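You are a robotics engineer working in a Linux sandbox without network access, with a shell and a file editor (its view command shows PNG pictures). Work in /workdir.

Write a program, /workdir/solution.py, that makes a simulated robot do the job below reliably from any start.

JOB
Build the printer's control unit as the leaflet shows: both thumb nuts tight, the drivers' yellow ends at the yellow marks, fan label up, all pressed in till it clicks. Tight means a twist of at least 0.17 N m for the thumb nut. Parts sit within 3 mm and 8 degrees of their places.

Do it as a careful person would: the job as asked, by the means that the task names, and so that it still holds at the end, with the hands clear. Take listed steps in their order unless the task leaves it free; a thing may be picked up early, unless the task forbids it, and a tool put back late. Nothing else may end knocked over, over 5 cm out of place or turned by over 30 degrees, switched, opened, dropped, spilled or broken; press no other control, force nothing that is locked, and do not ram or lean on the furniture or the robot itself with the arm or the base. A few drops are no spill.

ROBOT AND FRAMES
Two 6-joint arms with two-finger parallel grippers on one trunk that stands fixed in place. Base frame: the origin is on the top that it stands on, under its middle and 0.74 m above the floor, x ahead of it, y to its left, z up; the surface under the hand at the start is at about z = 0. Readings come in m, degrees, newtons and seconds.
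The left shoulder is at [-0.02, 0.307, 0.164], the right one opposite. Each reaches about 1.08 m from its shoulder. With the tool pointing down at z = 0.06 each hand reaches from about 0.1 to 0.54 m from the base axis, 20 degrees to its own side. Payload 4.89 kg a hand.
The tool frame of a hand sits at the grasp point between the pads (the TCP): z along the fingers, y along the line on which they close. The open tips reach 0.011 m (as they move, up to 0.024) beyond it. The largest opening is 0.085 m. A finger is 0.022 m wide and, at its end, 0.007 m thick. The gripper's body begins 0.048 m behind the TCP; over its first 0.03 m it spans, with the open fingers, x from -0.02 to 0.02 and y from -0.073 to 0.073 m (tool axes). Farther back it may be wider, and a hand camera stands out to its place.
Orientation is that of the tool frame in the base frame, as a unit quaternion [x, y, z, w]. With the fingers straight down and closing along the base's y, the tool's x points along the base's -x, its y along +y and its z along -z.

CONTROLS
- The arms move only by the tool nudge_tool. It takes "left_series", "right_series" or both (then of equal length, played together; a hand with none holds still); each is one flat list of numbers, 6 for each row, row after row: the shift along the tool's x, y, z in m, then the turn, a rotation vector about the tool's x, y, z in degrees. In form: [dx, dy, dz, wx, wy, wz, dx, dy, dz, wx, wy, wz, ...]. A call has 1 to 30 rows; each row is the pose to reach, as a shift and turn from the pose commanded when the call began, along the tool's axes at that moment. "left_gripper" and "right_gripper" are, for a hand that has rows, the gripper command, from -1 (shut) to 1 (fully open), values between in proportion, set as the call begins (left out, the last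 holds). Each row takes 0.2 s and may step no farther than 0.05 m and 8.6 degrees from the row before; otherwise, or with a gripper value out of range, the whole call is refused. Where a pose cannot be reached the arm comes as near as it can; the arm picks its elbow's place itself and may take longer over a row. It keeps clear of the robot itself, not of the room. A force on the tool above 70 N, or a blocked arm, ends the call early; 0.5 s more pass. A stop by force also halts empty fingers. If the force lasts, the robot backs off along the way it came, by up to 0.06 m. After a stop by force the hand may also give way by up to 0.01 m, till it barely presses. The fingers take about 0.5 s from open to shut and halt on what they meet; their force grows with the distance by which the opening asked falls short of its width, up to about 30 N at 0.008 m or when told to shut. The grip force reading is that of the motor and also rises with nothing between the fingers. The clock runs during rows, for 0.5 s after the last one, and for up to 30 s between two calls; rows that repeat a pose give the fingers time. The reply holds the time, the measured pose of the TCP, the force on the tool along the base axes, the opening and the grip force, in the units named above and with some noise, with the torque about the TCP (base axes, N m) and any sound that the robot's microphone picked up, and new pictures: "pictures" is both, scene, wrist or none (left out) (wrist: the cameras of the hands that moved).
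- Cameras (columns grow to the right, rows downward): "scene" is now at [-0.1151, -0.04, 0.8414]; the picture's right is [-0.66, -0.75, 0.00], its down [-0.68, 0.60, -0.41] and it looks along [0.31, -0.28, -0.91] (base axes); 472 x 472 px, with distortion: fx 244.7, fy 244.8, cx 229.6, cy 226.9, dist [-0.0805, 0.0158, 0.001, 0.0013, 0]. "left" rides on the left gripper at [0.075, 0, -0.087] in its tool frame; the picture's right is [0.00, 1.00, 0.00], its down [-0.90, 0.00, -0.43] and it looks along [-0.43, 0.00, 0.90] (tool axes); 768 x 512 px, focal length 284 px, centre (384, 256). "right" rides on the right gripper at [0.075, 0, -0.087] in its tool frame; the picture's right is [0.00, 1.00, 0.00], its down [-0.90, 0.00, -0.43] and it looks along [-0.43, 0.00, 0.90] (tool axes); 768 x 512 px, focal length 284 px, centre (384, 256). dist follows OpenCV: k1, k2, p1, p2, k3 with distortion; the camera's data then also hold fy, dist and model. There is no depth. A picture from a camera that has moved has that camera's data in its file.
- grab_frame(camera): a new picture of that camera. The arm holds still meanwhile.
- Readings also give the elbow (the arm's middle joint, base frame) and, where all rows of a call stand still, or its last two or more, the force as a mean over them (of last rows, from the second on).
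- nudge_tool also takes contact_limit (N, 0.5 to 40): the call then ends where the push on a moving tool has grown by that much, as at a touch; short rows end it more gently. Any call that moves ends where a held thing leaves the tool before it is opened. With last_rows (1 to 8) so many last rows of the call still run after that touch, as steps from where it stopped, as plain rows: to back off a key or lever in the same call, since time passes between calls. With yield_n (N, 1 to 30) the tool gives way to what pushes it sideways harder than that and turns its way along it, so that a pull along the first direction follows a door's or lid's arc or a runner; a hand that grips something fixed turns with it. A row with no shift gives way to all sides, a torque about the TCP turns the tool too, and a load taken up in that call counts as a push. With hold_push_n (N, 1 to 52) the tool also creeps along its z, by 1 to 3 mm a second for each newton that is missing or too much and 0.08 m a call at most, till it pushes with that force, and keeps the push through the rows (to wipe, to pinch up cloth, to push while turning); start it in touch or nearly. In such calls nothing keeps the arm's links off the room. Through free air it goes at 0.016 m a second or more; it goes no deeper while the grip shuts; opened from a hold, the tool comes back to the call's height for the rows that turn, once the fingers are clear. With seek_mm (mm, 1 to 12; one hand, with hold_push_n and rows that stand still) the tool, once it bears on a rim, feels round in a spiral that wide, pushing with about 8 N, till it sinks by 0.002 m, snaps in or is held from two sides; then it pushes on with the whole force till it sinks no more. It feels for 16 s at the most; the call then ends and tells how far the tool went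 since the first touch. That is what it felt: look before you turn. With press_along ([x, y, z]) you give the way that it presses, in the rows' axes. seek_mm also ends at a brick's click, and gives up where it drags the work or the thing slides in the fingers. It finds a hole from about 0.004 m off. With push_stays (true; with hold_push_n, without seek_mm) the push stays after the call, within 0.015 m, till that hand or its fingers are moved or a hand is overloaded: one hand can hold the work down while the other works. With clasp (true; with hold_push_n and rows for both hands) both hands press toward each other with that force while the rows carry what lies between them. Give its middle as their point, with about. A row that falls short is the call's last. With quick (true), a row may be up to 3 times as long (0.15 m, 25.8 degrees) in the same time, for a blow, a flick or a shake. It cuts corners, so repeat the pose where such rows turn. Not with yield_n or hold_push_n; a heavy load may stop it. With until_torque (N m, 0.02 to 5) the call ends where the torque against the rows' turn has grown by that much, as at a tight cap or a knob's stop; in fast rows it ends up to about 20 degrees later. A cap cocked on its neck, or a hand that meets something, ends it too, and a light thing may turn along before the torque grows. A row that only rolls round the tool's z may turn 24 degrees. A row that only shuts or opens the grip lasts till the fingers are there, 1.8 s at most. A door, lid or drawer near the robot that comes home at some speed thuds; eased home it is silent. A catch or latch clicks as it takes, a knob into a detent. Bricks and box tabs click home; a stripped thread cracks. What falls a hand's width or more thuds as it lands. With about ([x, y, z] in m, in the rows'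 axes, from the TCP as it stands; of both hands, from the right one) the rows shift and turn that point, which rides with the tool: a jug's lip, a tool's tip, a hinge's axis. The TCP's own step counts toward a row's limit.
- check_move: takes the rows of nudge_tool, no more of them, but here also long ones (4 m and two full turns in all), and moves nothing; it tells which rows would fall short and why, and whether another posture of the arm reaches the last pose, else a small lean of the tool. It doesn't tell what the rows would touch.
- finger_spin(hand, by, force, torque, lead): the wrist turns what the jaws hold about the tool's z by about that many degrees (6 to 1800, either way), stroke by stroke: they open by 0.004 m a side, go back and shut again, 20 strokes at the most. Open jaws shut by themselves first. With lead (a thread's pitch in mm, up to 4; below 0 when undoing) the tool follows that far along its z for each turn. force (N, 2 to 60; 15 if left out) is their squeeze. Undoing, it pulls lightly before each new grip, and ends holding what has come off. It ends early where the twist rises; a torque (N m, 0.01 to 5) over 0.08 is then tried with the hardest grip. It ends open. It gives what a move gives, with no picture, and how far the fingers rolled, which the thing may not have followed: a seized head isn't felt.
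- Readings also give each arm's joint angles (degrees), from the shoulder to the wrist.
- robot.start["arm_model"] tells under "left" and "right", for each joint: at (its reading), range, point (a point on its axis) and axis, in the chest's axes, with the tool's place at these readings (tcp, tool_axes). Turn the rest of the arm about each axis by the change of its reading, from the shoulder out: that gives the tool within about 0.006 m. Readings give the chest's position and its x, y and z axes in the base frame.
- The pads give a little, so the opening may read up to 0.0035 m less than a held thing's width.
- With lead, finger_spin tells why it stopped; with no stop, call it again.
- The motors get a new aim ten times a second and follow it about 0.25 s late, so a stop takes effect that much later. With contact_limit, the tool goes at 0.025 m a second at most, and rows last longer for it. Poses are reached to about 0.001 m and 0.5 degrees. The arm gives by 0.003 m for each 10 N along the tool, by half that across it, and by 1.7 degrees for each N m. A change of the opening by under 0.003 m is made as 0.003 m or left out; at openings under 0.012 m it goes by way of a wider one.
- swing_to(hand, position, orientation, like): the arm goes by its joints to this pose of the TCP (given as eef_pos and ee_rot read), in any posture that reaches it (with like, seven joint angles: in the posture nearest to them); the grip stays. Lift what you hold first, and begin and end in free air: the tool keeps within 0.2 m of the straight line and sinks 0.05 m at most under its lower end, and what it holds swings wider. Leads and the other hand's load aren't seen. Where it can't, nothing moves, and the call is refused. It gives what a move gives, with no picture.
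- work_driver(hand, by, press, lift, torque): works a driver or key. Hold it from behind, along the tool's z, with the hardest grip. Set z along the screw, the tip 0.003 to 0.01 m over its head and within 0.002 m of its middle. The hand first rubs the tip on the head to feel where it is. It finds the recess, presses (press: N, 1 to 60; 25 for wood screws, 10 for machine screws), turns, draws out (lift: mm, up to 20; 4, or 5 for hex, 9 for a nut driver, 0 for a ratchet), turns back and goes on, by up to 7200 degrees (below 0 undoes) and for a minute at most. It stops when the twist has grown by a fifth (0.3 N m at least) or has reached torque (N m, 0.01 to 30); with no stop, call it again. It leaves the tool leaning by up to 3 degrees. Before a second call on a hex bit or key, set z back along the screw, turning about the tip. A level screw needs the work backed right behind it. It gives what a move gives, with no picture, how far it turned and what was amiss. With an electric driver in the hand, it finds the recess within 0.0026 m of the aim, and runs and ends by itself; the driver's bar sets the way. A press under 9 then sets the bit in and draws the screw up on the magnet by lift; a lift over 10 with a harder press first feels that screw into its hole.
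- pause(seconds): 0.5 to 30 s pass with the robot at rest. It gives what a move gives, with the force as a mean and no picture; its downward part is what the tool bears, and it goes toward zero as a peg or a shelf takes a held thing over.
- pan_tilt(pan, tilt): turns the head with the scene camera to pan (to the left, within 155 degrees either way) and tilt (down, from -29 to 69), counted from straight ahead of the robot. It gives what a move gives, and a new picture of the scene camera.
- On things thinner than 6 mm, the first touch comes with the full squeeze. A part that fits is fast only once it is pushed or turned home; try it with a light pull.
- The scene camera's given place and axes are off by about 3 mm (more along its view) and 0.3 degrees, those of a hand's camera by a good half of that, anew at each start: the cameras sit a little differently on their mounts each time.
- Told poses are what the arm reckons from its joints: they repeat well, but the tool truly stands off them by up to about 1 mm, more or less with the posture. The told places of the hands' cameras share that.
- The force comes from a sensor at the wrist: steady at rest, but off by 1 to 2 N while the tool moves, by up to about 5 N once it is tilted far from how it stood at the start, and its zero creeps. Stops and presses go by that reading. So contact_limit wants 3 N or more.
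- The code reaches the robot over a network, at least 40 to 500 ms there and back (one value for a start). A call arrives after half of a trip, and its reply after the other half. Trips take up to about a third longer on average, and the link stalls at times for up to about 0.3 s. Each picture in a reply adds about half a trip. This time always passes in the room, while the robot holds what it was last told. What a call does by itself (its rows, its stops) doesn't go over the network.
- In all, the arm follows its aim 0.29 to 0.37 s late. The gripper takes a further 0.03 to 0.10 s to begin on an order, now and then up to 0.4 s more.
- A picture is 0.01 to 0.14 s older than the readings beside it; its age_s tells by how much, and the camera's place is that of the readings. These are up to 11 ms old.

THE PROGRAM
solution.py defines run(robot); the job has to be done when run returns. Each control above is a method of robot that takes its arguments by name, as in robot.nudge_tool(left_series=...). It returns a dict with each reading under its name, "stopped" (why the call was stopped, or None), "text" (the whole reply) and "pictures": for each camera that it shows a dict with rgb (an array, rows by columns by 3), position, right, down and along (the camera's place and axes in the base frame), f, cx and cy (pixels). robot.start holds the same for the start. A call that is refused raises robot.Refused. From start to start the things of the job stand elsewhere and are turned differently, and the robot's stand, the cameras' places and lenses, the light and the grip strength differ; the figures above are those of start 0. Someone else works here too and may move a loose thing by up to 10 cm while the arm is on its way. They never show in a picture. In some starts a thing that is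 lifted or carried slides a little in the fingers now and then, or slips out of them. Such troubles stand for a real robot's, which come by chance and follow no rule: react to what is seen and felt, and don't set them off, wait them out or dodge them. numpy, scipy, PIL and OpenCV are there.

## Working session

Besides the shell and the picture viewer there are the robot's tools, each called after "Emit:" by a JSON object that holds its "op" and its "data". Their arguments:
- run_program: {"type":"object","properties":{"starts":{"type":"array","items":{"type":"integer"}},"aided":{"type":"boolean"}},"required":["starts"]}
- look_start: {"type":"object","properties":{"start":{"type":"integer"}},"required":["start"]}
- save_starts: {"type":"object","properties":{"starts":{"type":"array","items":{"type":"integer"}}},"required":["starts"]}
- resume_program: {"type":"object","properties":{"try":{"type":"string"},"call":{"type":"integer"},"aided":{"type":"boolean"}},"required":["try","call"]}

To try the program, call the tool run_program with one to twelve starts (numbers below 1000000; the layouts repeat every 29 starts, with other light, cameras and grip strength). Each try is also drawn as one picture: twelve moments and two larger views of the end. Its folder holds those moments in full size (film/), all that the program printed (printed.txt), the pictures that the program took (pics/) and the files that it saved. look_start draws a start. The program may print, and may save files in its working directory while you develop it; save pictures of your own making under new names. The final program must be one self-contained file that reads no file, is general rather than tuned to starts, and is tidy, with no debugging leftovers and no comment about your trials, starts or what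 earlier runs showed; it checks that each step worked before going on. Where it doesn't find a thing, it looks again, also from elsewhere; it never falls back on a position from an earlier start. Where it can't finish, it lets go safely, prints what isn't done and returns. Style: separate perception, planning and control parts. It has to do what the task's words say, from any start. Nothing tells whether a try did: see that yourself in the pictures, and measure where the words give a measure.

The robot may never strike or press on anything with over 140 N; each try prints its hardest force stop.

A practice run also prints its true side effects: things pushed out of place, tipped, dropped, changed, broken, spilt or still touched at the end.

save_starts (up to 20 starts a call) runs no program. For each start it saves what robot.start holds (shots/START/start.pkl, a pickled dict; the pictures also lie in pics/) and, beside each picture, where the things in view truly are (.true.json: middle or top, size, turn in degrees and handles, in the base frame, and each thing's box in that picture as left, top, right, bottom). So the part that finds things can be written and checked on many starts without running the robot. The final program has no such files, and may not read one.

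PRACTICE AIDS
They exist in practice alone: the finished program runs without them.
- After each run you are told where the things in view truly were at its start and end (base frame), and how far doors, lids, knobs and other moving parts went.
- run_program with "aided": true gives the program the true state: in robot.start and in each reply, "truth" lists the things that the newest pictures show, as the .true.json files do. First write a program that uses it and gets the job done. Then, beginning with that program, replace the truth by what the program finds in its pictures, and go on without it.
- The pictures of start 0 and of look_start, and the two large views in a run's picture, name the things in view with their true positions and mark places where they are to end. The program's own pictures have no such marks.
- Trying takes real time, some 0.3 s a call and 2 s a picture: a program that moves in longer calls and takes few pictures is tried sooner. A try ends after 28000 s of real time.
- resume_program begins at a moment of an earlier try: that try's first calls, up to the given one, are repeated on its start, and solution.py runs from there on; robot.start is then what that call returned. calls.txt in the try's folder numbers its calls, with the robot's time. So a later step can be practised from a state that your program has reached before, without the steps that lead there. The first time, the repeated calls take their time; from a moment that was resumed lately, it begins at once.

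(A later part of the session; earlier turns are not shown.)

Emit:
{"op": "run_program", "data": {"starts": [269,279,280,281,282,283,284,285,286,287,288,289], "aided": true}}

```text
start 269: the program ran to its end; ended at 1923 s after 669 calls; force stops 0; side effects: none; picture: runs/029_start269/film.png
truly, at the start (base frame, m): controller chassis middle [0.314, -0.146, 0.02], turned -92.0 degrees; control board middle [0.327, 0.232, 0.014], turned -24.0 degrees; stepper driver middle [0.131, -0.229, 0.007], turned -104.0 degrees; stepper driver middle [0.298, -0.471, 0.007], turned -98.0 degrees; stepper driver middle [0.423, -0.325, 0.007], turned 109.0 degrees; stepper driver middle [0.348, -0.394, 0.007], turned 112.0 degrees; terminal block middle [0.404, -0.395, 0.007], turned 113.0 degrees; blade fuse middle [0.491, -0.008, 0.003], turned 178.0 degrees; relay middle [0.267, 0.053, 0.008], turned -81.0 degrees; radio module middle [0.191, 0.002, 0.009], turned 106.0 degrees; thumb nut middle [0.491, -0.104, 0.009], turned 95.0 degrees; thumb nut middle [0.427, -0.01, 0.009], turned 107.0 degrees; fan bridge middle [0.512, -0.447, 0.026], turned 52.0 degrees; board fan middle [0.457, -0.217, 0.008], turned -111.0 degrees; control unit leaflet middle [0.638, -0.072, 0.133], turned -92.0 degrees; fuse stand middle [0.403, 0.081, 0.006], turned -90.0 degrees
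truly, at the end (base frame, m): controller chassis middle [0.312, -0.145, 0.02], turned -91.0 degrees; control board middle [0.313, -0.095, 0.028], turned -91.0 degrees; stepper driver middle [0.344, -0.12, 0.03], turned -91.0 degrees; stepper driver middle [0.343, -0.149, 0.03], turned -91.0 degrees; stepper driver middle [0.345, -0.031, 0.03], turned -91.0 degrees; stepper driver middle [0.344, -0.061, 0.03], turned -90.0 degrees; terminal block middle [0.278, -0.049, 0.027], turned -91.0 degrees; blade fuse middle [0.278, -0.157, 0.027], turned -91.0 degrees; relay middle [0.312, -0.043, 0.029], turned -91.0 degrees; radio module middle [0.31, -0.147, 0.036], turned -91.0 degrees; thumb nut middle [0.355, -0.174, 0.025], turned -68.0 degrees; thumb nut middle [0.271, -0.017, 0.025], turned -36.0 degrees; fan bridge middle [0.313, -0.095, 0.039], turned -91.0 degrees; board fan middle [0.313, -0.095, 0.068], turned 90.0 degrees; fuse stand middle [0.403, 0.081, 0.006], turned -90.0 degrees; control unit leaflet middle [0.638, -0.072, 0.133], turned -92.0 degrees
radio: the radio is not where it was
fan bridge: no way for the right arm
fan bridge: no way for the right arm
The control unit is built.

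start 279: the program ran to its end; ended at 2271 s after 828 calls; force stops 0; side effects: none; picture: runs/029_start279/film.png
truly, at the start (base frame, m): controller chassis middle [0.323, -0.094, 0.02], turned -90.0 degrees; control board middle [0.182, 0.209, 0.014], turned -101.0 degrees; stepper driver middle [0.218, -0.205, 0.007], turned 138.0 degrees; stepper driver middle [0.331, -0.456, 0.007], turned 39.0 degrees; stepper driver middle [0.267, -0.304, 0.007], turned -148.0 degrees; stepper driver middle [0.221, -0.29, 0.007], turned -33.0 degrees; terminal block middle [0.398, -0.313, 0.007], turned 33.0 degrees; terminal block middle [0.409, -0.387, 0.007], turned -153.0 degrees; terminal block middle [0.344, -0.378, 0.007], turned -91.0 degrees; blade fuse middle [0.5, 0.058, 0.003], turned -94.0 degrees; blade fuse middle [0.33, 0.258, 0.003], turned -2.0 degrees; relay middle [0.434, 0.368, 0.008], turned -174.0 degrees; radio module middle [0.233, 0.358, 0.009], turned -59.0 degrees; thumb nut middle [0.474, 0.008, 0.009], turned -97.0 degrees; thumb nut middle [0.441, -0.045, 0.009], turned -10.0 degrees; fan bridge middle [0.521, -0.354, 0.026], turned -114.0 degrees
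truly, at the end (base frame, m): controller chassis middle [0.322, -0.093, 0.02], turned -89.0 degrees; control board middle [0.321, -0.044, 0.028], turned -89.0 degrees; stepper driver middle [0.351, -0.009, 0.03], turned -89.0 degrees; stepper driver middle [0.353, -0.097, 0.03], turned -89.0 degrees; stepper driver middle [0.353, -0.068, 0.03], turned -89.0 degrees; stepper driver middle [0.351, 0.021, 0.03], turned -89.0 degrees; terminal block middle [0.284, 0.002, 0.028], turned -89.0 degrees; blade fuse middle [0.288, -0.106, 0.027], turned -89.0 degrees; relay middle [0.319, 0.008, 0.03], turned -89.0 degrees; radio module middle [0.32, -0.096, 0.036], turned 91.0 degrees; thumb nut middle [0.365, -0.12, 0.025], turned 128.0 degrees; thumb nut middle [0.277, 0.034, 0.025], turned -30.0 degrees; fan bridge middle [0.321, -0.043, 0.039], turned -89.0 degrees; board fan middle [0.321, -0.043, 0.068], turned -179.0 degrees; fuse stand middle [0.403, 0.13, 0.006], turned -90.0 degrees; control unit leaflet middle [0.635, -0.056, 0.133], turned -92.0 degrees
thumb nut: the left arm did not get there (stopped in row 11 (left hand): the held thing left the tool; the commanded pose is now the measured one)
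thumb nut: the left hand met something
driver: the right hand met something
driver: the right hand met something
radio: the left arm did not get there (stopped in row 12 (left hand): the held thing left the tool; the commanded pose is now the measured one)
The control unit is built.

start 280: the program ran to its end; ended at 2237 s after 681 calls; force stops 0; side effects: cu bridge is still touched; picture: runs/029_start280/film.png
truly, at the start (base frame, m): controller chassis middle [0.257, -0.586, 0.02], turned -93.0 degrees; control board middle [0.173, -0.197, 0.014], turned -98.0 degrees; stepper driver middle [0.112, -0.813, 0.007], turned 160.0 degrees; stepper driver middle [0.209, -0.878, 0.012], turned -98.0 degrees; stepper driver middle [0.061, -0.8, 0.007], turned -15.0 degrees; stepper driver middle [0.397, -0.748, 0.007], turned -76.0 degrees; stepper driver middle [0.302, -0.839, 0.007], turned -63.0 degrees; terminal block middle [0.105, -0.6, 0.007], turned 87.0 degrees; terminal block middle [0.371, -0.861, 0.007], turned -135.0 degrees; terminal block middle [0.428, -0.666, 0.007], turned 109.0 degrees; blade fuse middle [0.128, -0.51, 0.003], turned -62.0 degrees; relay middle [0.307, -0.169, 0.008], turned 99.0 degrees; radio module middle [0.381, -0.241, 0.009], turned -145.0 degrees; thumb nut middle [0.423, -0.518, 0.009], turned -53.0 degrees; thumb nut middle [0.427, -0.462, 0.009], turned 115.0 degrees; fan bridge middle [0.503, -0.845, 0.026], turned -43.0 degrees
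truly, at the end (base frame, m): controller chassis middle [0.255, -0.584, 0.02], turned -92.0 degrees; control board middle [0.256, -0.535, 0.028], turned -92.0 degrees; fan bridge middle [0.373, -0.182, 0.032], turned 150.0 degrees; pin cap middle [0.378, -0.054, 0.006], turned 90.0 degrees; planet gear middle [0.303, -0.064, 0.01], turned -68.0 degrees; bronze bush middle [0.23, -0.075, 0.01], turned -90.0 degrees; pin cap middle [0.378, 0.006, 0.006], turned 90.0 degrees; fuse stand middle [0.353, -0.369, 0.006], turned -90.0 degrees; planet gear middle [0.311, 0.006, 0.01], turned -79.0 degrees; bronze bush middle [0.224, -0.027, 0.01], turned -90.0 degrees; pin cap middle [0.378, 0.066, 0.006], turned 90.0 degrees; bronze bush middle [0.218, 0.021, 0.01], turned -90.0 degrees; planet gear middle [0.303, 0.076, 0.01], turned -90.0 degrees; sun gear middle [0.228, 0.086, 0.01], turned -81.0 degrees; winder base middle [0.268, 0.211, 0.041], turned -90.0 degrees; spool winder leaflet middle [0.592, 0.211, 0.133], turned -90.0 degrees
board: the board is not where it was
driver: the right hand met something
terminal block: the right hand met something
terminal block: the right hand met something
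red fuse: the red fuse is not in the fingers as it should be
red fuse: the red fuse is not in the fingers as it should be
red fuse: no red fuse is in sight and within reach
red fuse: no red fuse is in sight and within reach
FAILED red fuse
blue fuse: the right arm did not get there (None)
guard

start 281: the program ran to its end; ended at 1887 s after 680 calls; force stops 0; side effects: none; picture: runs/029_start281/film.png
truly, at the start (base frame, m): controller chassis middle [0.259, -0.101, 0.02], turned -75.0 degrees; control board middle [0.172, 0.207, 0.014], turned 125.0 degrees; stepper driver middle [0.291, -0.324, 0.012], turned -80.0 degrees; stepper driver middle [0.116, -0.25, 0.007], turned 177.0 degrees; stepper driver middle [0.184, -0.345, 0.007], turned 104.0 degrees; stepper driver middle [0.34, -0.375, 0.007], turned -61.0 degrees; stepper driver middle [0.317, -0.434, 0.007], turned -164.0 degrees; terminal block middle [0.398, -0.331, 0.007], turned 80.0 degrees; terminal block middle [0.472, -0.42, 0.007], turned 39.0 degrees; terminal block middle [0.454, -0.231, 0.007], turned -134.0 degrees; blade fuse middle [0.43, -0.275, 0.003], turned -51.0 degrees; blade fuse middle [0.367, 0.265, 0.003], turned -158.0 degrees; relay middle [0.452, 0.214, 0.008], turned 68.0 degrees; radio module middle [0.484, 0.114, 0.009], turned 127.0 degrees; thumb nut middle [0.513, -0.064, 0.009], turned 132.0 degrees; thumb nut middle [0.435, 0.021, 0.009], turned 178.0 degrees
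truly, at the end (base frame, m): controller chassis middle [0.258, -0.1, 0.02], turned -74.0 degrees; control board middle [0.245, -0.051, 0.028], turned -74.0 degrees; stepper driver middle [0.257, 0.019, 0.03], turned -74.0 degrees; stepper driver middle [0.289, -0.095, 0.03], turned -74.0 degrees; stepper driver middle [0.281, -0.066, 0.03], turned -74.0 degrees; stepper driver middle [0.265, -0.01, 0.03], turned -74.0 degrees; terminal block middle [0.197, -0.017, 0.027], turned -74.0 degrees; blade fuse middle [0.229, -0.12, 0.027], turned -74.0 degrees; relay middle [0.229, -0.002, 0.029], turned -74.0 degrees; radio module middle [0.257, -0.102, 0.036], turned -74.0 degrees; thumb nut middle [0.307, -0.115, 0.025], turned 29.0 degrees; thumb nut middle [0.182, 0.011, 0.025], turned 92.0 degrees; fan bridge middle [0.244, -0.052, 0.039], turned -74.0 degrees; board fan middle [0.244, -0.052, 0.068], turned 106.0 degrees; control unit leaflet middle [0.642, -0.064, 0.133], turned -90.0 degrees
The control unit is built.

start 282: the program ran to its end; ended at 1843 s after 613 calls; force stops 0; side effects: none; picture: runs/029_start282/film.png
truly, at the start (base frame, m): controller chassis middle [0.323, -0.144, 0.02], turned -90.0 degrees; control board middle [0.225, 0.201, 0.014], turned -60.0 degrees; stepper driver middle [0.33, -0.336, 0.007], turned 87.0 degrees; stepper driver middle [0.228, -0.379, 0.007], turned -176.0 degrees; stepper driver middle [0.237, -0.444, 0.007], turned 57.0 degrees; stepper driver middle [0.301, -0.384, 0.007], turned -13.0 degrees; stepper driver middle [0.294, -0.506, 0.007], turned 20.0 degrees; terminal block middle [0.173, -0.346, 0.007], turned -169.0 degrees; terminal block middle [0.534, -0.381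, 0.007], turned -80.0 degrees; blade fuse middle [0.353, 0.245, 0.003], turned 111.0 degrees; blade fuse middle [0.425, 0.23, 0.003], turned 95.0 degrees; relay middle [0.491, -0.063, 0.008], turned 21.0 degrees; radio module middle [0.466, 0.108, 0.009], turned -156.0 degrees; thumb nut middle [0.487, -0.132, 0.009], turned 43.0 degrees; thumb nut middle [0.443, -0.023, 0.009], turned 61.0 degrees; fan bridge middle [0.429, -0.388, 0.026], turned 156.0 degrees
truly, at the end (base frame, m): controller chassis middle [0.323, -0.143, 0.02], turned -90.0 degrees; control board middle [0.323, -0.094, 0.028], turned -90.0 degrees; stepper driver middle [0.354, -0.148, 0.03], turned -90.0 degrees; stepper driver middle [0.354, -0.03, 0.03], turned -90.0 degrees; stepper driver middle [0.354, -0.119, 0.03], turned -90.0 degrees; stepper driver middle [0.354, -0.06, 0.03], turned -90.0 degrees; terminal block middle [0.287, -0.048, 0.027], turned -90.0 degrees; blade fuse middle [0.288, -0.156, 0.027], turned -90.0 degrees; relay middle [0.321, -0.042, 0.029], turned -90.0 degrees; radio module middle [0.321, -0.146, 0.036], turned -90.0 degrees; thumb nut middle [0.366, -0.171, 0.025], turned -63.0 degrees; thumb nut middle [0.279, -0.016, 0.025], turned -54.0 degrees; fan bridge middle [0.323, -0.093, 0.039], turned -90.0 degrees; board fan middle [0.323, -0.093, 0.068], turned 0.0 degrees; fuse stand middle [0.403, 0.081, 0.006], turned -90.0 degrees; control unit leaflet middle [0.632, -0.056, 0.133], turned -90.0 degrees
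The control unit is built.

start 283: the program ran to its end; ended at 2250 s after 760 calls; force stops 0; side effects: cu fan is still touched; picture: runs/029_start283/film.png
truly, at the start (base frame, m): controller chassis middle [0.241, -0.362, 0.02], turned -90.0 degrees; control board middle [0.062, -0.131, 0.014], turned -175.0 degrees; stepper driver middle [0.21, -0.601, 0.007], turned 93.0 degrees; stepper driver middle [0.287, -0.605, 0.007], turned 91.0 degrees; stepper driver middle [0.263, -0.741, 0.007], turned -31.0 degrees; terminal block middle [0.407, -0.326, 0.007], turned -78.0 degrees; terminal block middle [0.435, -0.598, 0.007], turned 51.0 degrees; terminal block middle [0.354, -0.422, 0.007], turned -162.0 degrees; blade fuse middle [0.426, -0.07, 0.003], turned -178.0 degrees; blade fuse middle [0.361, -0.242, 0.003], turned -10.0 degrees; relay middle [0.313, -0.081, 0.008], turned 129.0 degrees; radio module middle [0.389, 0.022, 0.009], turned 9.0 degrees; thumb nut middle [0.459, -0.335, 0.009], turned 2.0 degrees; thumb nut middle [0.413, -0.215, 0.009], turned 97.0 degrees; fan bridge middle [0.409, -0.7, 0.026], turned 118.0 degrees; board fan middle [0.405, -0.493, 0.008], turned 4.0 degrees
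truly, at the end (base frame, m): controller chassis middle [0.241, -0.361, 0.02], turned -89.0 degrees; control board middle [0.241, -0.312, 0.028], turned -90.0 degrees; stepper driver middle [0.272, -0.307, 0.03], turned -89.0 degrees; stepper driver middle [0.271, -0.277, 0.03], turned -89.0 degrees; stepper driver middle [0.272, -0.336, 0.03], turned -90.0 degrees; stepper driver middle [0.271, -0.248, 0.03], turned -90.0 degrees; terminal block middle [0.205, -0.295, 0.027], turned -90.0 degrees; terminal block middle [0.204, -0.266, 0.027], turned -90.0 degrees; terminal block middle [0.205, -0.324, 0.028], turned -90.0 degrees; blade fuse middle [0.207, -0.351, 0.027], turned -90.0 degrees; blade fuse middle [0.207, -0.374, 0.027], turned 90.0 degrees; relay middle [0.239, -0.26, 0.029], turned -90.0 degrees; radio module middle [0.239, -0.364, 0.036], turned -90.0 degrees; thumb nut middle [0.284, -0.389, 0.025], turned -142.0 degrees; thumb nut middle [0.196, -0.234, 0.025], turned -75.0 degrees; fan bridge middle [0.347, -0.63, 0.032], turned -61.0 degrees
driver: no driver is in sight and within reach
terminal block: no terminal block is in sight and within reach
fan bridge: the fan bridge does not look as it should in the fingers
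fan bridge: no fan bridge is in sight and within reach
fan bridge: the fan bridge does not look as it should in the fingers
fan bridge: the fan bridge does not look as it should in the fingers
FAILED fan bridge
fan: the fan is not in its opening
fan: the fan is not in its opening
fan: the fan is not in its opening
guard

start 284: the program ran to its end; ended at 1845 s after 669 calls; force stops 0; side effects: none; picture: runs/029_start284/film.png
truly, at the start (base frame, m): controller chassis middle [0.307, -0.539, 0.02], turned -93.0 degrees; control board middle [0.235, -0.274, 0.014], turned 16.0 degrees; stepper driver middle [0.174, -0.638, 0.007], turned 22.0 degrees; stepper driver middle [0.117, -0.657, 0.007], turned 63.0 degrees; stepper driver middle [0.121, -0.856, 0.007], turned -150.0 degrees; stepper driver middle [0.264, -0.746, 0.007], turned -77.0 degrees; stepper driver middle [0.376, -0.85, 0.007], turned -19.0 degrees; terminal block middle [0.386, -0.725, 0.007], turned -108.0 degrees; terminal block middle [0.579, -0.79, 0.007], turned -129.0 degrees; terminal block middle [0.315, -0.806, 0.007], turned 168.0 degrees; blade fuse middle [0.438, -0.192, 0.003], turned 64.0 degrees; blade fuse middle [0.289, -0.145, 0.003], turned 33.0 degrees; relay middle [0.351, -0.089, 0.008], turned -70.0 degrees; radio module middle [0.45, -0.397, 0.009], turned -75.0 degrees; thumb nut middle [0.473, -0.558, 0.009], turned -70.0 degrees; thumb nut middle [0.429, -0.504, 0.009], turned 93.0 degrees
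truly, at the end (base frame, m): controller chassis middle [0.305, -0.537, 0.02], turned -92.0 degrees; control board middle [0.307, -0.487, 0.028], turned -92.0 degrees; stepper driver middle [0.341, -0.425, 0.03], turned -92.0 degrees; stepper driver middle [0.339, -0.484, 0.03], turned -92.0 degrees; stepper driver middle [0.336, -0.543, 0.03], turned -91.0 degrees; stepper driver middle [0.34, -0.454, 0.03], turned -92.0 degrees; stepper driver middle [0.337, -0.513, 0.03], turned -92.0 degrees; terminal block middle [0.273, -0.44, 0.028], turned 88.0 degrees; terminal block middle [0.271, -0.498, 0.028], turned 88.0 degrees; terminal block middle [0.272, -0.469, 0.028], turned 88.0 degrees; blade fuse middle [0.273, -0.525, 0.027], turned 88.0 degrees; blade fuse middle [0.271, -0.548, 0.027], turned -92.0 degrees; relay middle [0.307, -0.435, 0.029], turned -92.0 degrees; radio module middle [0.304, -0.539, 0.037], turned -92.0 degrees; thumb nut middle [0.347, -0.567, 0.025], turned 91.0 degrees; thumb nut middle [0.266, -0.408, 0.025], turned -27.0 degrees
radio: no radio is in sight and within reach
terminal block: the right arm did not get there (stopped in row 8 (right hand): the held thing left the tool; the commanded pose is now the measured one)
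terminal block: the right arm did not get there (stopped in row 3 (right hand): the held thing left the tool; the commanded pose is now the measured one)
The control unit is built.

start 285: the program ran to its end; ended at 1782 s after 614 calls; force stops 0; side effects: none; picture: runs/029_start285/film.png
truly, at the start (base frame, m): controller chassis middle [0.323, -0.144, 0.02], turned -90.0 degrees; control board middle [0.245, 0.154, 0.014], turned 173.0 degrees; stepper driver middle [0.322, -0.373, 0.007], turned 75.0 degrees; stepper driver middle [0.164, -0.304, 0.007], turned -143.0 degrees; stepper driver middle [0.226, -0.357, 0.007], turned 82.0 degrees; terminal block middle [0.166, -0.201, 0.007], turned 107.0 degrees; terminal block middle [0.375, -0.338, 0.007], turned -65.0 degrees; terminal block middle [0.217, -0.296, 0.007], turned 133.0 degrees; blade fuse middle [0.468, -0.055, 0.003], turned 34.0 degrees; blade fuse middle [0.49, 0.084, 0.003], turned -102.0 degrees; relay middle [0.546, 0.171, 0.008], turned -168.0 degrees; radio module middle [0.26, 0.053, 0.009], turned 50.0 degrees; thumb nut middle [0.447, 0.011, 0.009], turned -170.0 degrees; thumb nut middle [0.448, -0.108, 0.009], turned 151.0 degrees; fan bridge middle [0.498, -0.431, 0.026], turned -93.0 degrees; board fan middle [0.468, -0.183, 0.008], turned -179.0 degrees
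truly, at the end (base frame, m): controller chassis middle [0.322, -0.143, 0.02], turned -89.0 degrees; control board middle [0.322, -0.093, 0.028], turned -89.0 degrees; stepper driver middle [0.352, -0.029, 0.03], turned -89.0 degrees; stepper driver middle [0.354, -0.147, 0.03], turned -89.0 degrees; stepper driver middle [0.353, -0.118, 0.03], turned -90.0 degrees; stepper driver middle [0.353, -0.059, 0.03], turned -90.0 degrees; terminal block middle [0.286, -0.048, 0.028], turned -90.0 degrees; blade fuse middle [0.289, -0.156, 0.027], turned -89.0 degrees; relay middle [0.319, -0.041, 0.029], turned 90.0 degrees; radio module middle [0.321, -0.145, 0.036], turned -90.0 degrees; thumb nut middle [0.278, -0.015, 0.025], turned 50.0 degrees; thumb nut middle [0.365, -0.171, 0.025], turned 46.0 degrees; fan bridge middle [0.322, -0.093, 0.039], turned -89.0 degrees; board fan middle [0.322, -0.093, 0.068], turned 91.0 degrees; fuse stand middle [0.403, 0.082, 0.006], turned -90.0 degrees; control unit leaflet middle [0.647, -0.118, 0.133], turned -90.0 degrees
driver: the driver is not where it was
The control unit is built.

start 286: the program ran to its end; ended at 1946 s after 644 calls; force stops 0; side effects: none; picture: runs/029_start286/film.png
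truly, at the start (base frame, m): controller chassis middle [0.323, -0.544, 0.02], turned -90.0 degrees; control board middle [0.145, -0.276, 0.014], turned -2.0 degrees; stepper driver middle [0.281, -0.728, 0.012], turned -66.0 degrees; stepper driver middle [0.245, -0.828, 0.007], turned -40.0 degrees; stepper driver middle [0.158, -0.81, 0.007], turned -82.0 degrees; stepper driver middle [0.352, -0.754, 0.012], turned -84.0 degrees; stepper driver middle [0.34, -0.859, 0.007], turned -41.0 degrees; terminal block middle [0.4, -0.858, 0.007], turned -134.0 degrees; blade fuse middle [0.459, -0.456, 0.003], turned 79.0 degrees; blade fuse middle [0.341, -0.26, 0.003], turned -145.0 degrees; relay middle [0.214, -0.177, 0.008], turned -129.0 degrees; radio module middle [0.482, -0.141, 0.009], turned -73.0 degrees; thumb nut middle [0.509, -0.466, 0.009], turned 35.0 degrees; thumb nut middle [0.517, -0.413, 0.009], turned 168.0 degrees; fan bridge middle [0.195, -0.713, 0.026], turned 10.0 degrees; board fan middle [0.469, -0.594, 0.008], turned -94.0 degrees
truly, at the end (base frame, m): controller chassis middle [0.32, -0.542, 0.02], turned -89.0 degrees; control board middle [0.318, -0.492, 0.028], turned -88.0 degrees; stepper driver middle [0.347, -0.427, 0.03], turned -89.0 degrees; stepper driver middle [0.35, -0.515, 0.03], turned -89.0 degrees; stepper driver middle [0.351, -0.545, 0.03], turned -89.0 degrees; stepper driver middle [0.348, -0.456, 0.03], turned -89.0 degrees; terminal block middle [0.281, -0.447, 0.027], turned 92.0 degrees; blade fuse middle [0.285, -0.532, 0.027], turned -88.0 degrees; blade fuse middle [0.285, -0.555, 0.028], turned -88.0 degrees; relay middle [0.315, -0.44, 0.029], turned 92.0 degrees; radio module middle [0.318,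 -0.544, 0.036], turned -89.0 degrees; thumb nut middle [0.364, -0.569, 0.025], turned -98.0 degrees; thumb nut middle [0.273, -0.415, 0.025], turned 36.0 degrees; fan bridge middle [0.318, -0.492, 0.039], turned -88.0 degrees; board fan middle [0.318, -0.492, 0.068], turned -178.0 degrees; fuse stand middle [0.404, -0.32, 0.006], turned -90.0 degrees
thumb nut: no thumb nut is in sight and within reach
fan bridge: the right hand met something
fan bridge: the right hand met something
fan bridge: the right hand met something
The control unit is built.

start 287: the program ran to its end; ended at 2205 s after 714 calls; force stops 0; side effects: none; picture: runs/029_start287/film.png
truly, at the start (base frame, m): controller chassis middle [0.276, -0.361, 0.02], turned -90.0 degrees; control board middle [0.178, -0.095, 0.014], turned -155.0 degrees; stepper driver middle [0.189, -0.537, 0.007], turned 82.0 degrees; stepper driver middle [0.321, -0.547, 0.007], turned 176.0 degrees; stepper driver middle [0.176, -0.7, 0.007], turned 162.0 degrees; stepper driver middle [0.346, -0.664, 0.007], turned -80.0 degrees; stepper driver middle [0.2, -0.631, 0.007], turned 111.0 degrees; terminal block middle [0.439, -0.504, 0.007], turned 94.0 degrees; terminal block middle [0.335, -0.748, 0.007], turned 86.0 degrees; terminal block middle [0.371, -0.594, 0.007], turned -18.0 degrees; blade fuse middle [0.442, -0.59, 0.003], turned 87.0 degrees; blade fuse middle [0.553, -0.007, 0.003], turned 132.0 degrees; relay middle [0.486, -0.29, 0.008], turned -146.0 degrees; radio module middle [0.464, -0.132, 0.009], turned -63.0 degrees; thumb nut middle [0.423, -0.451, 0.009], turned 107.0 degrees; thumb nut middle [0.427, -0.325, 0.009], turned 162.0 degrees
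truly, at the end (base frame, m): controller chassis middle [0.274, -0.36, 0.02], turned -89.0 degrees; control board middle [0.274, -0.311, 0.028], turned -89.0 degrees; stepper driver middle [0.304, -0.276, 0.03], turned -89.0 degrees; stepper driver middle [0.305, -0.305, 0.03], turned -89.0 degrees; stepper driver middle [0.305, -0.364, 0.03], turned -89.0 degrees; stepper driver middle [0.304, -0.246, 0.03], turned -89.0 degrees; stepper driver middle [0.305, -0.335, 0.03], turned -89.0 degrees; terminal block middle [0.237, -0.265, 0.027], turned -90.0 degrees; terminal block middle [0.238, -0.323, 0.028], turned -89.0 degrees; terminal block middle [0.238, -0.294, 0.028], turned 91.0 degrees; blade fuse middle [0.24, -0.35, 0.027], turned -89.0 degrees; blade fuse middle [0.24, -0.373, 0.027], turned -89.0 degrees; relay middle [0.272, -0.259, 0.029], turned -89.0 degrees; radio module middle [0.273, -0.363, 0.036], turned -89.0 degrees; thumb nut middle [0.317, -0.387, 0.025], turned -67.0 degrees; thumb nut middle [0.23, -0.232, 0.025], turned 27.0 degrees
fan bridge: the fan bridge does not look as it should in the fingers
fan bridge: the fan bridge does not look as it should in the fingers
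fan bridge: the fan bridge does not look as it should in the fingers
fan bridge: the fan bridge does not look as it should in the fingers
FAILED fan bridge
fan: the fan is not in its opening
guard

start 288: the program ran to its end; ended at 2009 s after 682 calls; force stops 0; side effects: none; picture: runs/029_start288/film.png
truly, at the start (base frame, m): controller chassis middle [0.264, -0.377, 0.02], turned -87.0 degrees; control board middle [0.151, -0.022, 0.014], turned 81.0 degrees; stepper driver middle [0.143, -0.591, 0.007], turned 73.0 degrees; stepper driver middle [0.069, -0.578, 0.007], turned -5.0 degrees; stepper driver middle [0.165, -0.754, 0.007], turned 161.0 degrees; stepper driver middle [0.277, -0.593, 0.007], turned 108.0 degrees; stepper driver middle [0.23, -0.64, 0.007], turned 110.0 degrees; terminal block middle [0.392, -0.629, 0.007], turned 118.0 degrees; terminal block middle [0.08, -0.71, 0.007], turned 85.0 degrees; terminal block middle [0.343, -0.742, 0.007], turned -177.0 degrees; blade fuse middle [0.435, -0.038, 0.003], turned -118.0 degrees; relay middle [0.261, -0.078, 0.008], turned 179.0 degrees; radio module middle [0.042, -0.245, 0.009], turned -11.0 degrees; thumb nut middle [0.384, -0.33, 0.009], turned -104.0 degrees; thumb nut middle [0.454, -0.348, 0.009], turned -113.0 degrees; fan bridge middle [0.502, -0.663, 0.026], turned -85.0 degrees
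truly, at the end (base frame, m): controller chassis middle [0.264, -0.376, 0.02], turned -87.0 degrees; control board middle [0.261, -0.327, 0.028], turned -87.0 degrees; stepper driver middle [0.29, -0.29, 0.03], turned -87.0 degrees; stepper driver middle [0.295, -0.379, 0.03], turned -87.0 degrees; stepper driver middle [0.293, -0.349, 0.03], turned -86.0 degrees; stepper driver middle [0.289, -0.261, 0.03], turned -87.0 degrees; terminal block middle [0.223, -0.283, 0.027], turned -87.0 degrees; terminal block middle [0.226, -0.34, 0.028], turned -87.0 degrees; terminal block middle [0.224, -0.312, 0.027], turned -87.0 degrees; blade fuse middle [0.229, -0.367, 0.027], turned -87.0 degrees; blade fuse middle [0.23, -0.39, 0.027], turned -87.0 degrees; relay middle [0.256, -0.275, 0.029], turned -87.0 degrees; radio module middle [0.262, -0.379, 0.036], turned -87.0 degrees; thumb nut middle [0.214, -0.251, 0.025], turned 134.0 degrees; thumb nut middle [0.308, -0.402, 0.025], turned 115.0 degrees; fan bridge middle [0.261, -0.326, 0.039], turned 93.0 degrees
driver: the right arm did not get there (None)
fan bridge: the right arm did not get there (stopped in row 5 (right hand): the held thing left the tool; the commanded pose is now the measured one)
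fan bridge: the right arm did not get there (stopped in row 5 (right hand): the held thing left the tool; the commanded pose is now the measured one)
The control unit is built.

start 289: the program ran to its end; ended at 1729 s after 592 calls; force stops 0; side effects: none; picture: runs/029_start289/film.png
truly, at the start (base frame, m): controller chassis middle [0.219, -0.086, 0.02], turned -90.0 degrees; control board middle [0.136, 0.236, 0.014], turned -85.0 degrees; stepper driver middle [0.084, -0.185, 0.007], turned 42.0 degrees; stepper driver middle [0.089, -0.279, 0.007], turned -112.0 degrees; stepper driver middle [0.235, -0.386, 0.007], turned -173.0 degrees; stepper driver middle [0.266, -0.277, 0.007], turned 169.0 degrees; stepper driver middle [0.191, -0.438, 0.007], turned 55.0 degrees; terminal block middle [0.391, -0.353, 0.007], turned -159.0 degrees; terminal block middle [0.38, -0.312, 0.007], turned -15.0 degrees; terminal block middle [0.317, -0.325, 0.007], turned 111.0 degrees; blade fuse middle [0.474, 0.282, 0.003], turned -61.0 degrees; blade fuse middle [0.448, 0.223, 0.003], turned 14.0 degrees; relay middle [0.514, 0.22, 0.008], turned -60.0 degrees; radio module middle [0.325, 0.256, 0.009], turned 97.0 degrees; thumb nut middle [0.361, 0.0, 0.009], turned -10.0 degrees; thumb nut middle [0.418, 0.019, 0.009], turned -39.0 degrees
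truly, at the end (base frame, m): controller chassis middle [0.218, -0.085, 0.02], turned -89.0 degrees; control board middle [0.218, -0.036, 0.028], turned -89.0 degrees; stepper driver middle [0.248, 0.029, 0.03], turned -89.0 degrees; stepper driver middle [0.249, -0.06, 0.03], turned -89.0 degrees; stepper driver middle [0.248, -0.001, 0.03], turned -89.0 degrees; stepper driver middle [0.249, -0.089, 0.03], turned -89.0 degrees; terminal block middle [0.181, 0.01, 0.027], turned -89.0 degrees; blade fuse middle [0.184, -0.098, 0.027], turned -89.0 degrees; relay middle [0.215, 0.016, 0.029], turned -89.0 degrees; radio module middle [0.216, -0.088, 0.036], turned -89.0 degrees; thumb nut middle [0.173, 0.042, 0.025], turned -127.0 degrees; thumb nut middle [0.261, -0.113, 0.025], turned 176.0 degrees; fan bridge middle [0.217, -0.035, 0.039], turned -89.0 degrees; board fan middle [0.217, -0.035, 0.068], turned 91.0 degrees; fuse stand middle [0.353, 0.13, 0.006], turned -90.0 degrees; control unit leaflet middle [0.572, -0.063, 0.133], turned -88.0 degrees
The control unit is built.
```

```bash
cd /workdir; for s in 283 287 280 286 269 288; do echo == $s; grep -E "TROUBLE|NOPLAN|BARRED|END" runs/029_start$s/log.txt | cut -c1-200; done; cat dev/L.sh; sed -n '/^def fit_in_hand/,$p' src/40_scene.py
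```

```text
== 283
[208 820s] TROUBLE no driver is in sight and within reach ['carry_out', 'move_on', 'plan']
[409 1275s] TROUBLE no terminal block is in sight and within reach ['carry_out', 'move_on', 'plan']
[559 1629s] TROUBLE the fan bridge does not look as it should in the fingers ['carry_out', 'move_on', 'seat_part', 'insert']
[586 1735s] TROUBLE no fan bridge is in sight and within reach ['carry_out', 'move_on', 'plan']
[611 1830s] TROUBLE the fan bridge does not look as it should in the fingers ['carry_out', 'move_on', 'seat_part', 'insert']
[643 1944s] TROUBLE the fan bridge does not look as it should in the fingers ['carry_out', 'move_on', 'seat_part', 'insert']
[671 2014s] TROUBLE the fan is not in its opening ['carry_out', 'move_on', 'seat_part']
[714 2126s] TROUBLE the fan is not in its opening ['carry_out', 'move_on', 'seat_part']
[758 2248s] TROUBLE the fan is not in its opening ['carry_out', 'move_on', 'seat_part']
[761 2250s] END wall 3302 cpu 275 mem 205
== 287
[559 1687s] TROUBLE the fan bridge does not look as it should in the fingers ['carry_out', 'move_on', 'seat_part', 'insert']
[592 1805s] TROUBLE the fan bridge does not look as it should in the fingers ['carry_out', 'move_on', 'seat_part', 'insert']
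[626 1928s] TROUBLE the fan bridge does not look as it should in the fingers ['carry_out', 'move_on', 'seat_part', 'insert']
[661 2052s] TROUBLE the fan bridge does not look as it should in the fingers ['carry_out', 'move_on', 'seat_part', 'insert']
[691 2134s] TROUBLE the fan is not in its opening ['carry_out', 'move_on', 'seat_part']
[715 2205s] END wall 3304 cpu 235 mem 176
== 280
[17 66s] TROUBLE the board is not where it was ['carry_out', 'move_on', 'pick']
[50 177s] NOPLAN thumb nut [ 0.4275 -0.462   0.009 ] 0.2s
[61 201s] NOPLAN thumb nut [ 0.258 -0.294  0.009] 0.1s
[176 873s] TROUBLE the right hand met something ['carry_out', 'move_on', 'set_down', 'reach', 'creep']
[407 1452s] TROUBLE the right hand met something ['carry_out', 'move_on', 'pick', 'creep']
[428 1518s] TROUBLE the right hand met something ['carry_out', 'move_on', 'pick', 'creep']
[509 1722s] BARRED left 0.014 [ 0.1732 -0.3235  0.0234] lean 50
[511 1730s] BARRED right 0.014 [ 0.1732 -0.3235  0.0234] lean 50
[517 1750s] TROUBLE the red fuse is not in the fingers as it should be ['carry_out', 'move_on', 'pick', 'check']
[541 1825s] TROUBLE the red fuse is not in the fingers as it should be ['carry_out', 'move_on', 'pick', 'check']
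[558 1881s] TROUBLE no red fuse is in sight and within reach ['carry_out', 'move_on', 'plan']
[591 2017s] TROUBLE no red fuse is in sight and within reach ['carry_out', 'move_on', 'plan']
[605 2044s] TROUBLE the right arm did not get there (None) ['set_down', 'carry', 'travel', 'cross', 'fly', 'follow']
[682 2237s] END wall 3301 cpu 251 mem 141
== 286
[84 406s] TROUBLE no thumb nut is in sight and within reach ['carry_out', 'move_on', 'plan']
[507 1527s] TROUBLE the right hand met something ['carry_out', 'move_on', 'set_down', 'reach', 'creep']
[540 1635s] TROUBLE the right hand met something ['carry_out', 'move_on', 'set_down', 'reach', 'creep']
[574 1748s] TROUBLE the right hand met something ['carry_out', 'move_on', 'set_down', 'reach', 'creep']
[644 1946s] END wall 3022 cpu 241 mem 146
== 269
[297 1015s] TROUBLE the radio is not where it was ['carry_out', 'move_on', 'pick']
[461 1397s] BARRED left 0.014 [ 0.1878 -0.363   0.0235] lean 55
[588 1679s] TROUBLE no way for the right arm ['move_on', 'pick', 'travel', 'cross']
[606 1738s] TROUBLE no way for the right arm ['move_on', 'pick', 'travel', 'cross']
[669 1923s] END wall 2842 cpu 223 mem 196
== 288
[120 600s] BARRED right 0.014 [ 0.0858 -0.5797  0.0216] lean 62
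[178 731s] TROUBLE the right arm did not get there (None) ['pick', 'travel', 'cross', 'fly', 'follow']
[197 786s] BARRED right 0.014 [ 0.2461 -0.6682  0.0216] lean 62
[565 1617s] TROUBLE the right arm did not get there (stopped in row 5 (right hand): the held thing left the tool; the commanded pose is now the measured one) ['set_down', 'carry', 'travel', 'cross', '
[604 1751s] TROUBLE the right arm did not get there (stopped in row 5 (right hand): the held thing left the tool; the commanded pose is now the measured one) ['insert', 'carry', 'travel', 'cross', 'fl
[682 2009s] END wall 3146 cpu 264 mem 199
#!/bin/bash
grep -v "result" /workdir/runs/$1/log.txt | sed 's/  */ /g; s/\[ /[/g; s/stepper driver/drv/g; s/ \[0\. 0\. 1\.\]/ up/' | awk -v a=$2 -v b=$3 '{n=substr($1,2)+0} n>=a && n<=b' | cut -c1-${4:-150}
def fit_in_hand(kind, colouring, tool, expected, up):
    """How a part sits in the tool frame, or None if that can't be seen.

    The picture tells little about its distance from the camera. That follows from the height at which
    it was picked up (`up` is in the tool frame), or else from the way in which it can have slid.
    """
    def fitted(guess, turns, handicap):
        twists = freedoms(tool[:3, :3], (1.5, 0.5, 1.5), (0, turns, 0))
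        frame, likeness = fit_pose(kind.marks, [picture], tool @ guess, twists, (2, 1))
        worth, frame = likeness + 0.6 * colouring.match(kind.shape, frame)[0], inverse(tool) @ frame
        return worth - handicap, likeness, frame

    picture, centre = colouring.picture, apply(expected, kind.shape.centre)
    shows_tilt = kind.shape.radius > 30 * MM
    fits = [fitted(expected, 0, 0)]
    fits += [fitted(shifted(expected, -up * drop * MM), 0, 0.03 if shows_tilt else 0.15) for drop in (3, 6, 9)]
    _, likeness, frame = max(fits, key=lambda fit: fit[0])
    if shows_tilt:
        fits += [fitted(twisted(frame, np.array([0, 0, 0, 0, tilt * DEG, 0]), centre), 5, 0.06)
                 for tilt in ((0,) if likeness > 0.6 else (0, 14, -14))]
    _, likeness, frame = max(fits, key=lambda fit: fit[0])
    if likeness < 0.4:
        return None
    ray, shift = unit(centre - (inverse(tool) @ picture.eye)[:3, 3]), apply(frame, kind.shape.centre) - centre
    if np.linalg.norm(np.cross(shift, ray)) > 2 * MM or angle_between(frame, expected) > 0.1 * DEG:
        doubt = np.eye(3) + 9 * (np.outer(up, up) + np.outer(tool[2, :3], tool[2, :3]))
    else:
        doubt = np.eye(3) - 0.75 * np.outer(up, up)
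    noise = 0.04 * np.eye(3) + np.outer(ray, ray) * (40 * MM / kind.shape.radius) ** 2
    return shifted(frame, doubt @ np.linalg.solve(doubt + noise, shift) - shift)
```

```bash
cd /workdir; cat dev/dbg.py | cut -c1-260; cat dev/tiles.py | head -30
```

```text
# development wrappers: tiles of fits and a log of what was decided
TILES=[]
def _u8(x): return (np.clip(x,0,1)*255).astype(np.uint8)
def tile(p,shape,frame,size=200,text='',margin=1.4):
    l,t,r,b=p.window(shape,frame,2,clip=False); h=min(int(max(r-l,b-t)*margin/2)+2,384); cu,cv=np.clip(((l+r)//2,(t+b)//2),0,(768,512))
    w=(cu-h,cv-h,cu+h,cv+h); f=max(1,int(np.ceil(size/(2*h))))
    M=np.array([[f,0,-w[0]*f+(f-1)/2],[0,f,-w[1]*f+(f-1)/2]],float)
    im=cv2.warpAffine(cv2.LUT(p.rgb,_u8((np.arange(256)/255)**0.7)),M,(2*h*f,2*h*f),flags=cv2.INTER_CUBIC)
    sh,_=p.draw(shape,frame,w,f); e=(sh!=np.roll(sh,1,0))|(sh!=np.roll(sh,1,1))
    im[e]=(im[e]*0.5+np.array([255,0,255])*0.5).astype(np.uint8)
    im=cv2.resize(im,(size,size),interpolation=cv2.INTER_AREA)
    cv2.putText(im,text,(2,11),0,0.38,(255,255,0),1); return im
def keep(name,im):
    TILES.append(1); cv2.imwrite(f'T{G.n:04d}_{len(TILES):03d}_{name}.jpg',im[...,::-1],[cv2.IMWRITE_JPEG_QUALITY,93])
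def rel(a,b):
    d=inverse(a)@b; return f'{np.round(d[:3,3]*1e3,1)} {np.round(Rotation.from_matrix(d[:3,:3]).as_rotvec(degrees=True),1)}'
def note(*a): log(f'[{G.n} {G.clock:.0f}s]',*a)

def meta(tag,picture,**k):
    with open('meta.pkl','ab') as f: pickle.dump(dict(tag=tag,n=G.n,eye=picture.eye,usable=cv2.imencode('.png',np.uint8(picture.usable))[1].tobytes(),cast=picture.balance.cast,truth=G.truth,**k),f)
def wrap_method(cls,name):
    def deco(f):
        old=getattr(cls,name); setattr(cls,name,lambda self,*a,**k: f(old,self,*a,**k))
    return deco
def near_truth(c,r=0.012):
    T=[t for t in (G.truth or []) if np.linalg.norm(np.array(t['centre'][:2])-c[:2])<r]
    return [(t['name'],np.round((np.array(t['centre'])-c)*1e3,1).tolist(),t.get('tilt')) for t in T]
@wrap_method(Arm,'picture')
def _(old,self):
    p=old(self); meta('pic',p,hand=self.name,tool=self.tool,gap=self.gap); return p
@wrap_method(Thing,'relocate')
def _(old,self,colourings,reach,trust):
    before=self.frame; s=old(self,colourings,reach,trust); kind=self.kind
    t=f'{kind.name[:6]} L{s.likeness:.2f} A{s.agreement:.2f} B{s.bareness:.2f}'; c=apply(s.frame,kind.shape.centre)
    note('see' if trust else 'examine',t,'OK' if s.is_convincing else 'NO',np.round(c,4),np.round(s.frame[2,:3],2),rel(before,kind.nearest_twin(s.frame,before)),near_truth(c))
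    meta('see',colourings[-1].picture,kind=kind.name,before=before,frame=s.frame,raised=self.raised,views=len(colourings))
    keep('see',tile(colourings[-1].picture,kind.shape,s.frame,200,f'{G.n} '+t)); return s
_fih=fit_in_hand
def fit_in_hand(kind,colouring,tool,guess,up):
    picture=colouring.picture; f=_fih(kind,colouring,tool,guess,up); g=guess if f is None else f; l=Overlay(picture,kind.marks,tool@g).likeness()
    note('inhand',kind.name,'NONE' if f is None else '',round(l,2),rel(np.eye(4),pose(g[:3,3]-guess[:3,3],g[:3,:3]@guess[:3,:3].T)))
    meta('hand',picture,kind=kind.name,tool=tool,expected=guess,up=up,frame=f)
    keep('hand',tile(picture,kind.shape,tool@g,200,f'{G.n} {l:.2f}')); return f
@wrap_method(Thing,'refit')
def _(old,self,picture,offset,least=0.38):
    before=self.frame; t=time.time(); ok=old(self,picture,offset,least); l=Overlay(picture,self.kind.marks,self.frame).likeness(); B=offset
    note('refit',self.kind.name,ok,round(l,2),rel(before@B,self.frame@B),'z',round(self.frame[2,3]*1e3,1),f'{time.time()-t:.1f}s')
    meta('refit',picture,kind=self.kind.name,before=before,frame=self.frame,done=len(CELL.scene.done),steps=[ALL.index(s) for s in CELL.scene.done],offset=offset)
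    keep('unit',tile(picture,self.kind.marks,self.frame,500,f'{G.n} {l:.2f}',1.0)); return ok
def dump(planner):
    sc=CELL.scene; th=planner.thing
    pickle.dump(dict(clutter=sc.clutter,unit=sc.unit.frame,done=len(sc.done),kind=th.kind.name,thing=th.frame,raised=th.raised,seats=planner.seats,loose=[(t.kind.name,t.frame) for t in sc.loose if t is not th],joints=[a.joints for a in CELL.arms]),open(f'state
@wrap_method(TransferPlanner,'next_transfer')
def _(old,self,shunned):
    t=time.time(); tr=old(self,shunned)
    if tr is None: note('NOPLAN',self.kind.name,self.thing.centre,f'{time.time()-t:.1f}s'); dump(self)
    else: note('plan',self.kind.name,tr.arm.name,'final' if tr.final else 'table','ROUGH'*tr.grasp.rough,'lean',round(lean_of(self.thing.frame@tr.grasp.frame)/DEG),round(lean_of(tr.target@tr.grasp.frame)/DEG),'w',round(tr.grasp.width*1e3,1),'area',round(tr.gra
    return tr
@wrap_method(Cell,'pick')
def _(old,self,planner,transfer):
    ok=old(self,planner,transfer); note('picked' if ok else 'REPLAN',transfer.arm.gap); return ok
@wrap_method(Cell,'survey')
def _(old,self):
    global CELL
    CELL=self; t=time.time(); old(self); note('survey',self.scene.unit.frame[:3,3],round(yaw_of(self.scene.unit.frame)/DEG),[t.kind.name for t in self.scene.loose],f'{time.time()-t:.0f}s')
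@wrap_method(Cell,'let_go')
def _(old,self,room):
    h=self.hold; note('let_go',h.kind.name,'foot z',round(apply(h.arm.tool@h.frame,h.kind.shape.vertices)[:,2].min()*1e3,1),'F',h.arm.force); old(self,room)
@wrap_method(Cell,'bear_on')
def _(old,self,step):
    arm,tool=old(self,step); note('bear',step.kind.name,arm.name,None if tool is None else round((arm.tool[2,3]-tool[2,3])*1e3,1),'gap',arm.gap); return arm,tool
@wrap_method(Hold,'feed')
def _(old,self,seat,short,tap):
    self.seat=seat; n=G.n; ok=old(self,seat,short,tap); note('feed',self.kind.name,ok,'short',round(short*1e3,1),'calls',G.n-n,rel(seat,self.arm.tool@self.frame),'tool',np.round(inverse(self.arm.tool)[:3,:3]@((self.arm.tool@self.frame)[:3,3]-seat[:3,3])*(1e3,1
@wrap_method(Hold,'feel_round')
def _(old,self,tap):
    rim=self.arm.tool; n=G.n; h=self.height_over(self.seat); ok=old(self,tap); a=rim[:3,1]; d=self.arm.tool[:3,3]-rim[:3,3]
    note('feel',self.kind.name,ok,'rim',round(h*1e3,1),'probes',G.n-n,'moved',np.round(np.array([d@np.cross(UP,a),d@a,d[2]])*1e3,1),'F',self.arm.force); return ok
@wrap_method(Hold,'is_walled')
def _(old,self):
    h=self.height_over(self.seat); ok=old(self); note('walled',ok,round(h*1e3,1)); return ok
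@wrap_method(Arm,'press')
def _(old,self,forces,widen=False):
    z=self.tool; n=G.n; old(self,forces,widen); note('press',forces,'calls',G.n-n-1,'click',self.clicked,'moved',np.round((self.tool-z)[:3,3]*1e3,1),'gap',self.gap)
@wrap_method(Arm,'spin')
def _(old,self,*a):
    z=self.tool; n=G.n; ok=old(self,*a); note('spin',ok,'calls',G.n-n,'moved',np.round((self.tool-z)[:3,3]*1e3,1),self.reply['stopped']); return ok
@wrap_method(Task,'carry_out')
def _(old,self):
    note('=====',self.kind.name,f'wall {time.time()-G.t0:.0f} cpu {time.process_time():.0f} mem {mem()}'); ok=old(self); note('result',ok); return ok
@wrap_method(Arm,'rehearse')
def _(old,self,goals,terrain,margin):
    ok=old(self,goals,terrain,margin)
    if not ok: note('BARRED',self.name,margin,self.barred[-1][1][:3,3],'lean',round(lean_of(self.barred[-1][1])/DEG))
    return ok
@wrap_method(Arm,'first_refused')
def _(old,self,path):
    r=old(self,path)
    if r is not None: note('refused row',r,'of',len(path))
    return r
@wrap_method(Watch,'__init__')
def _(old,self,cell):
    old(self,cell); self.n=G.n; meta('watch',self.views[-1][2])
@wrap_method(Watch,'stray')
def _(old,self,kind):
    n=G.n; t=time.time(); th=old(self,kind); sc=self.cell.scene
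    meta('stray',self.views[-1][2],kind=kind.name,watch=self.n,first=n,unit=sc.unit.frame,steps=[ALL.index(s) for s in sc.done],frame=th and th.frame)
    note('stray',kind.name,th and (th.centre,np.round(th.frame[2,:3],2),near_truth(th.centre,0.02)),f'{time.time()-t:.0f}s'); return th
_fs=fit_stray
def fit_stray(kind,changes,pictures,centre,terrain):
    f=_fs(kind,changes,pictures,centre,terrain)
    for p in pictures: keep('stray',tile(p,kind.shape,f,200,f'{G.n} {Overlay(p,kind.marks,f).likeness():.2f}',2))
    return f
_T=Trouble.__init__
def _ti(self,*a): _T(self,*a); note('TROUBLE',*a,[f.name for f in traceback.extract_stack()[-7:-1] if f.name not in('_','<lambda>')])
Trouble.__init__=_ti
def guard(robot,calls,wall):
    global G
    G=Guard(robot,calls,wall); return G
_run=run
import sys,cv2,glob,numpy as np
# tiles.py run lo hi [pattern] [size] [cols]
r,lo,hi=sys.argv[1],int(sys.argv[2]),int(sys.argv[3]); pat=sys.argv[4] if len(sys.argv)>4 else ''; size=int(sys.argv[5]) if len(sys.argv)>5 else 200; n=int(sys.argv[6]) if len(sys.argv)>6 else 6
fs=[f for f in sorted(glob.glob(f'/workdir/runs/{r}/T*.jpg')) if lo<=int(f.split('/')[-1][1:5])<=hi and any(p in f.split('/')[-1] for p in pat.split(','))]
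ims=[cv2.resize(cv2.imread(f),(size,size),interpolation=cv2.INTER_AREA) for f in fs]
while len(ims)%n: ims.append(np.zeros_like(ims[0]))
cv2.imwrite('/workdir/v/a.png',np.vstack([np.hstack(ims[i:i+n]) for i in range(0,len(ims),n)]))
```

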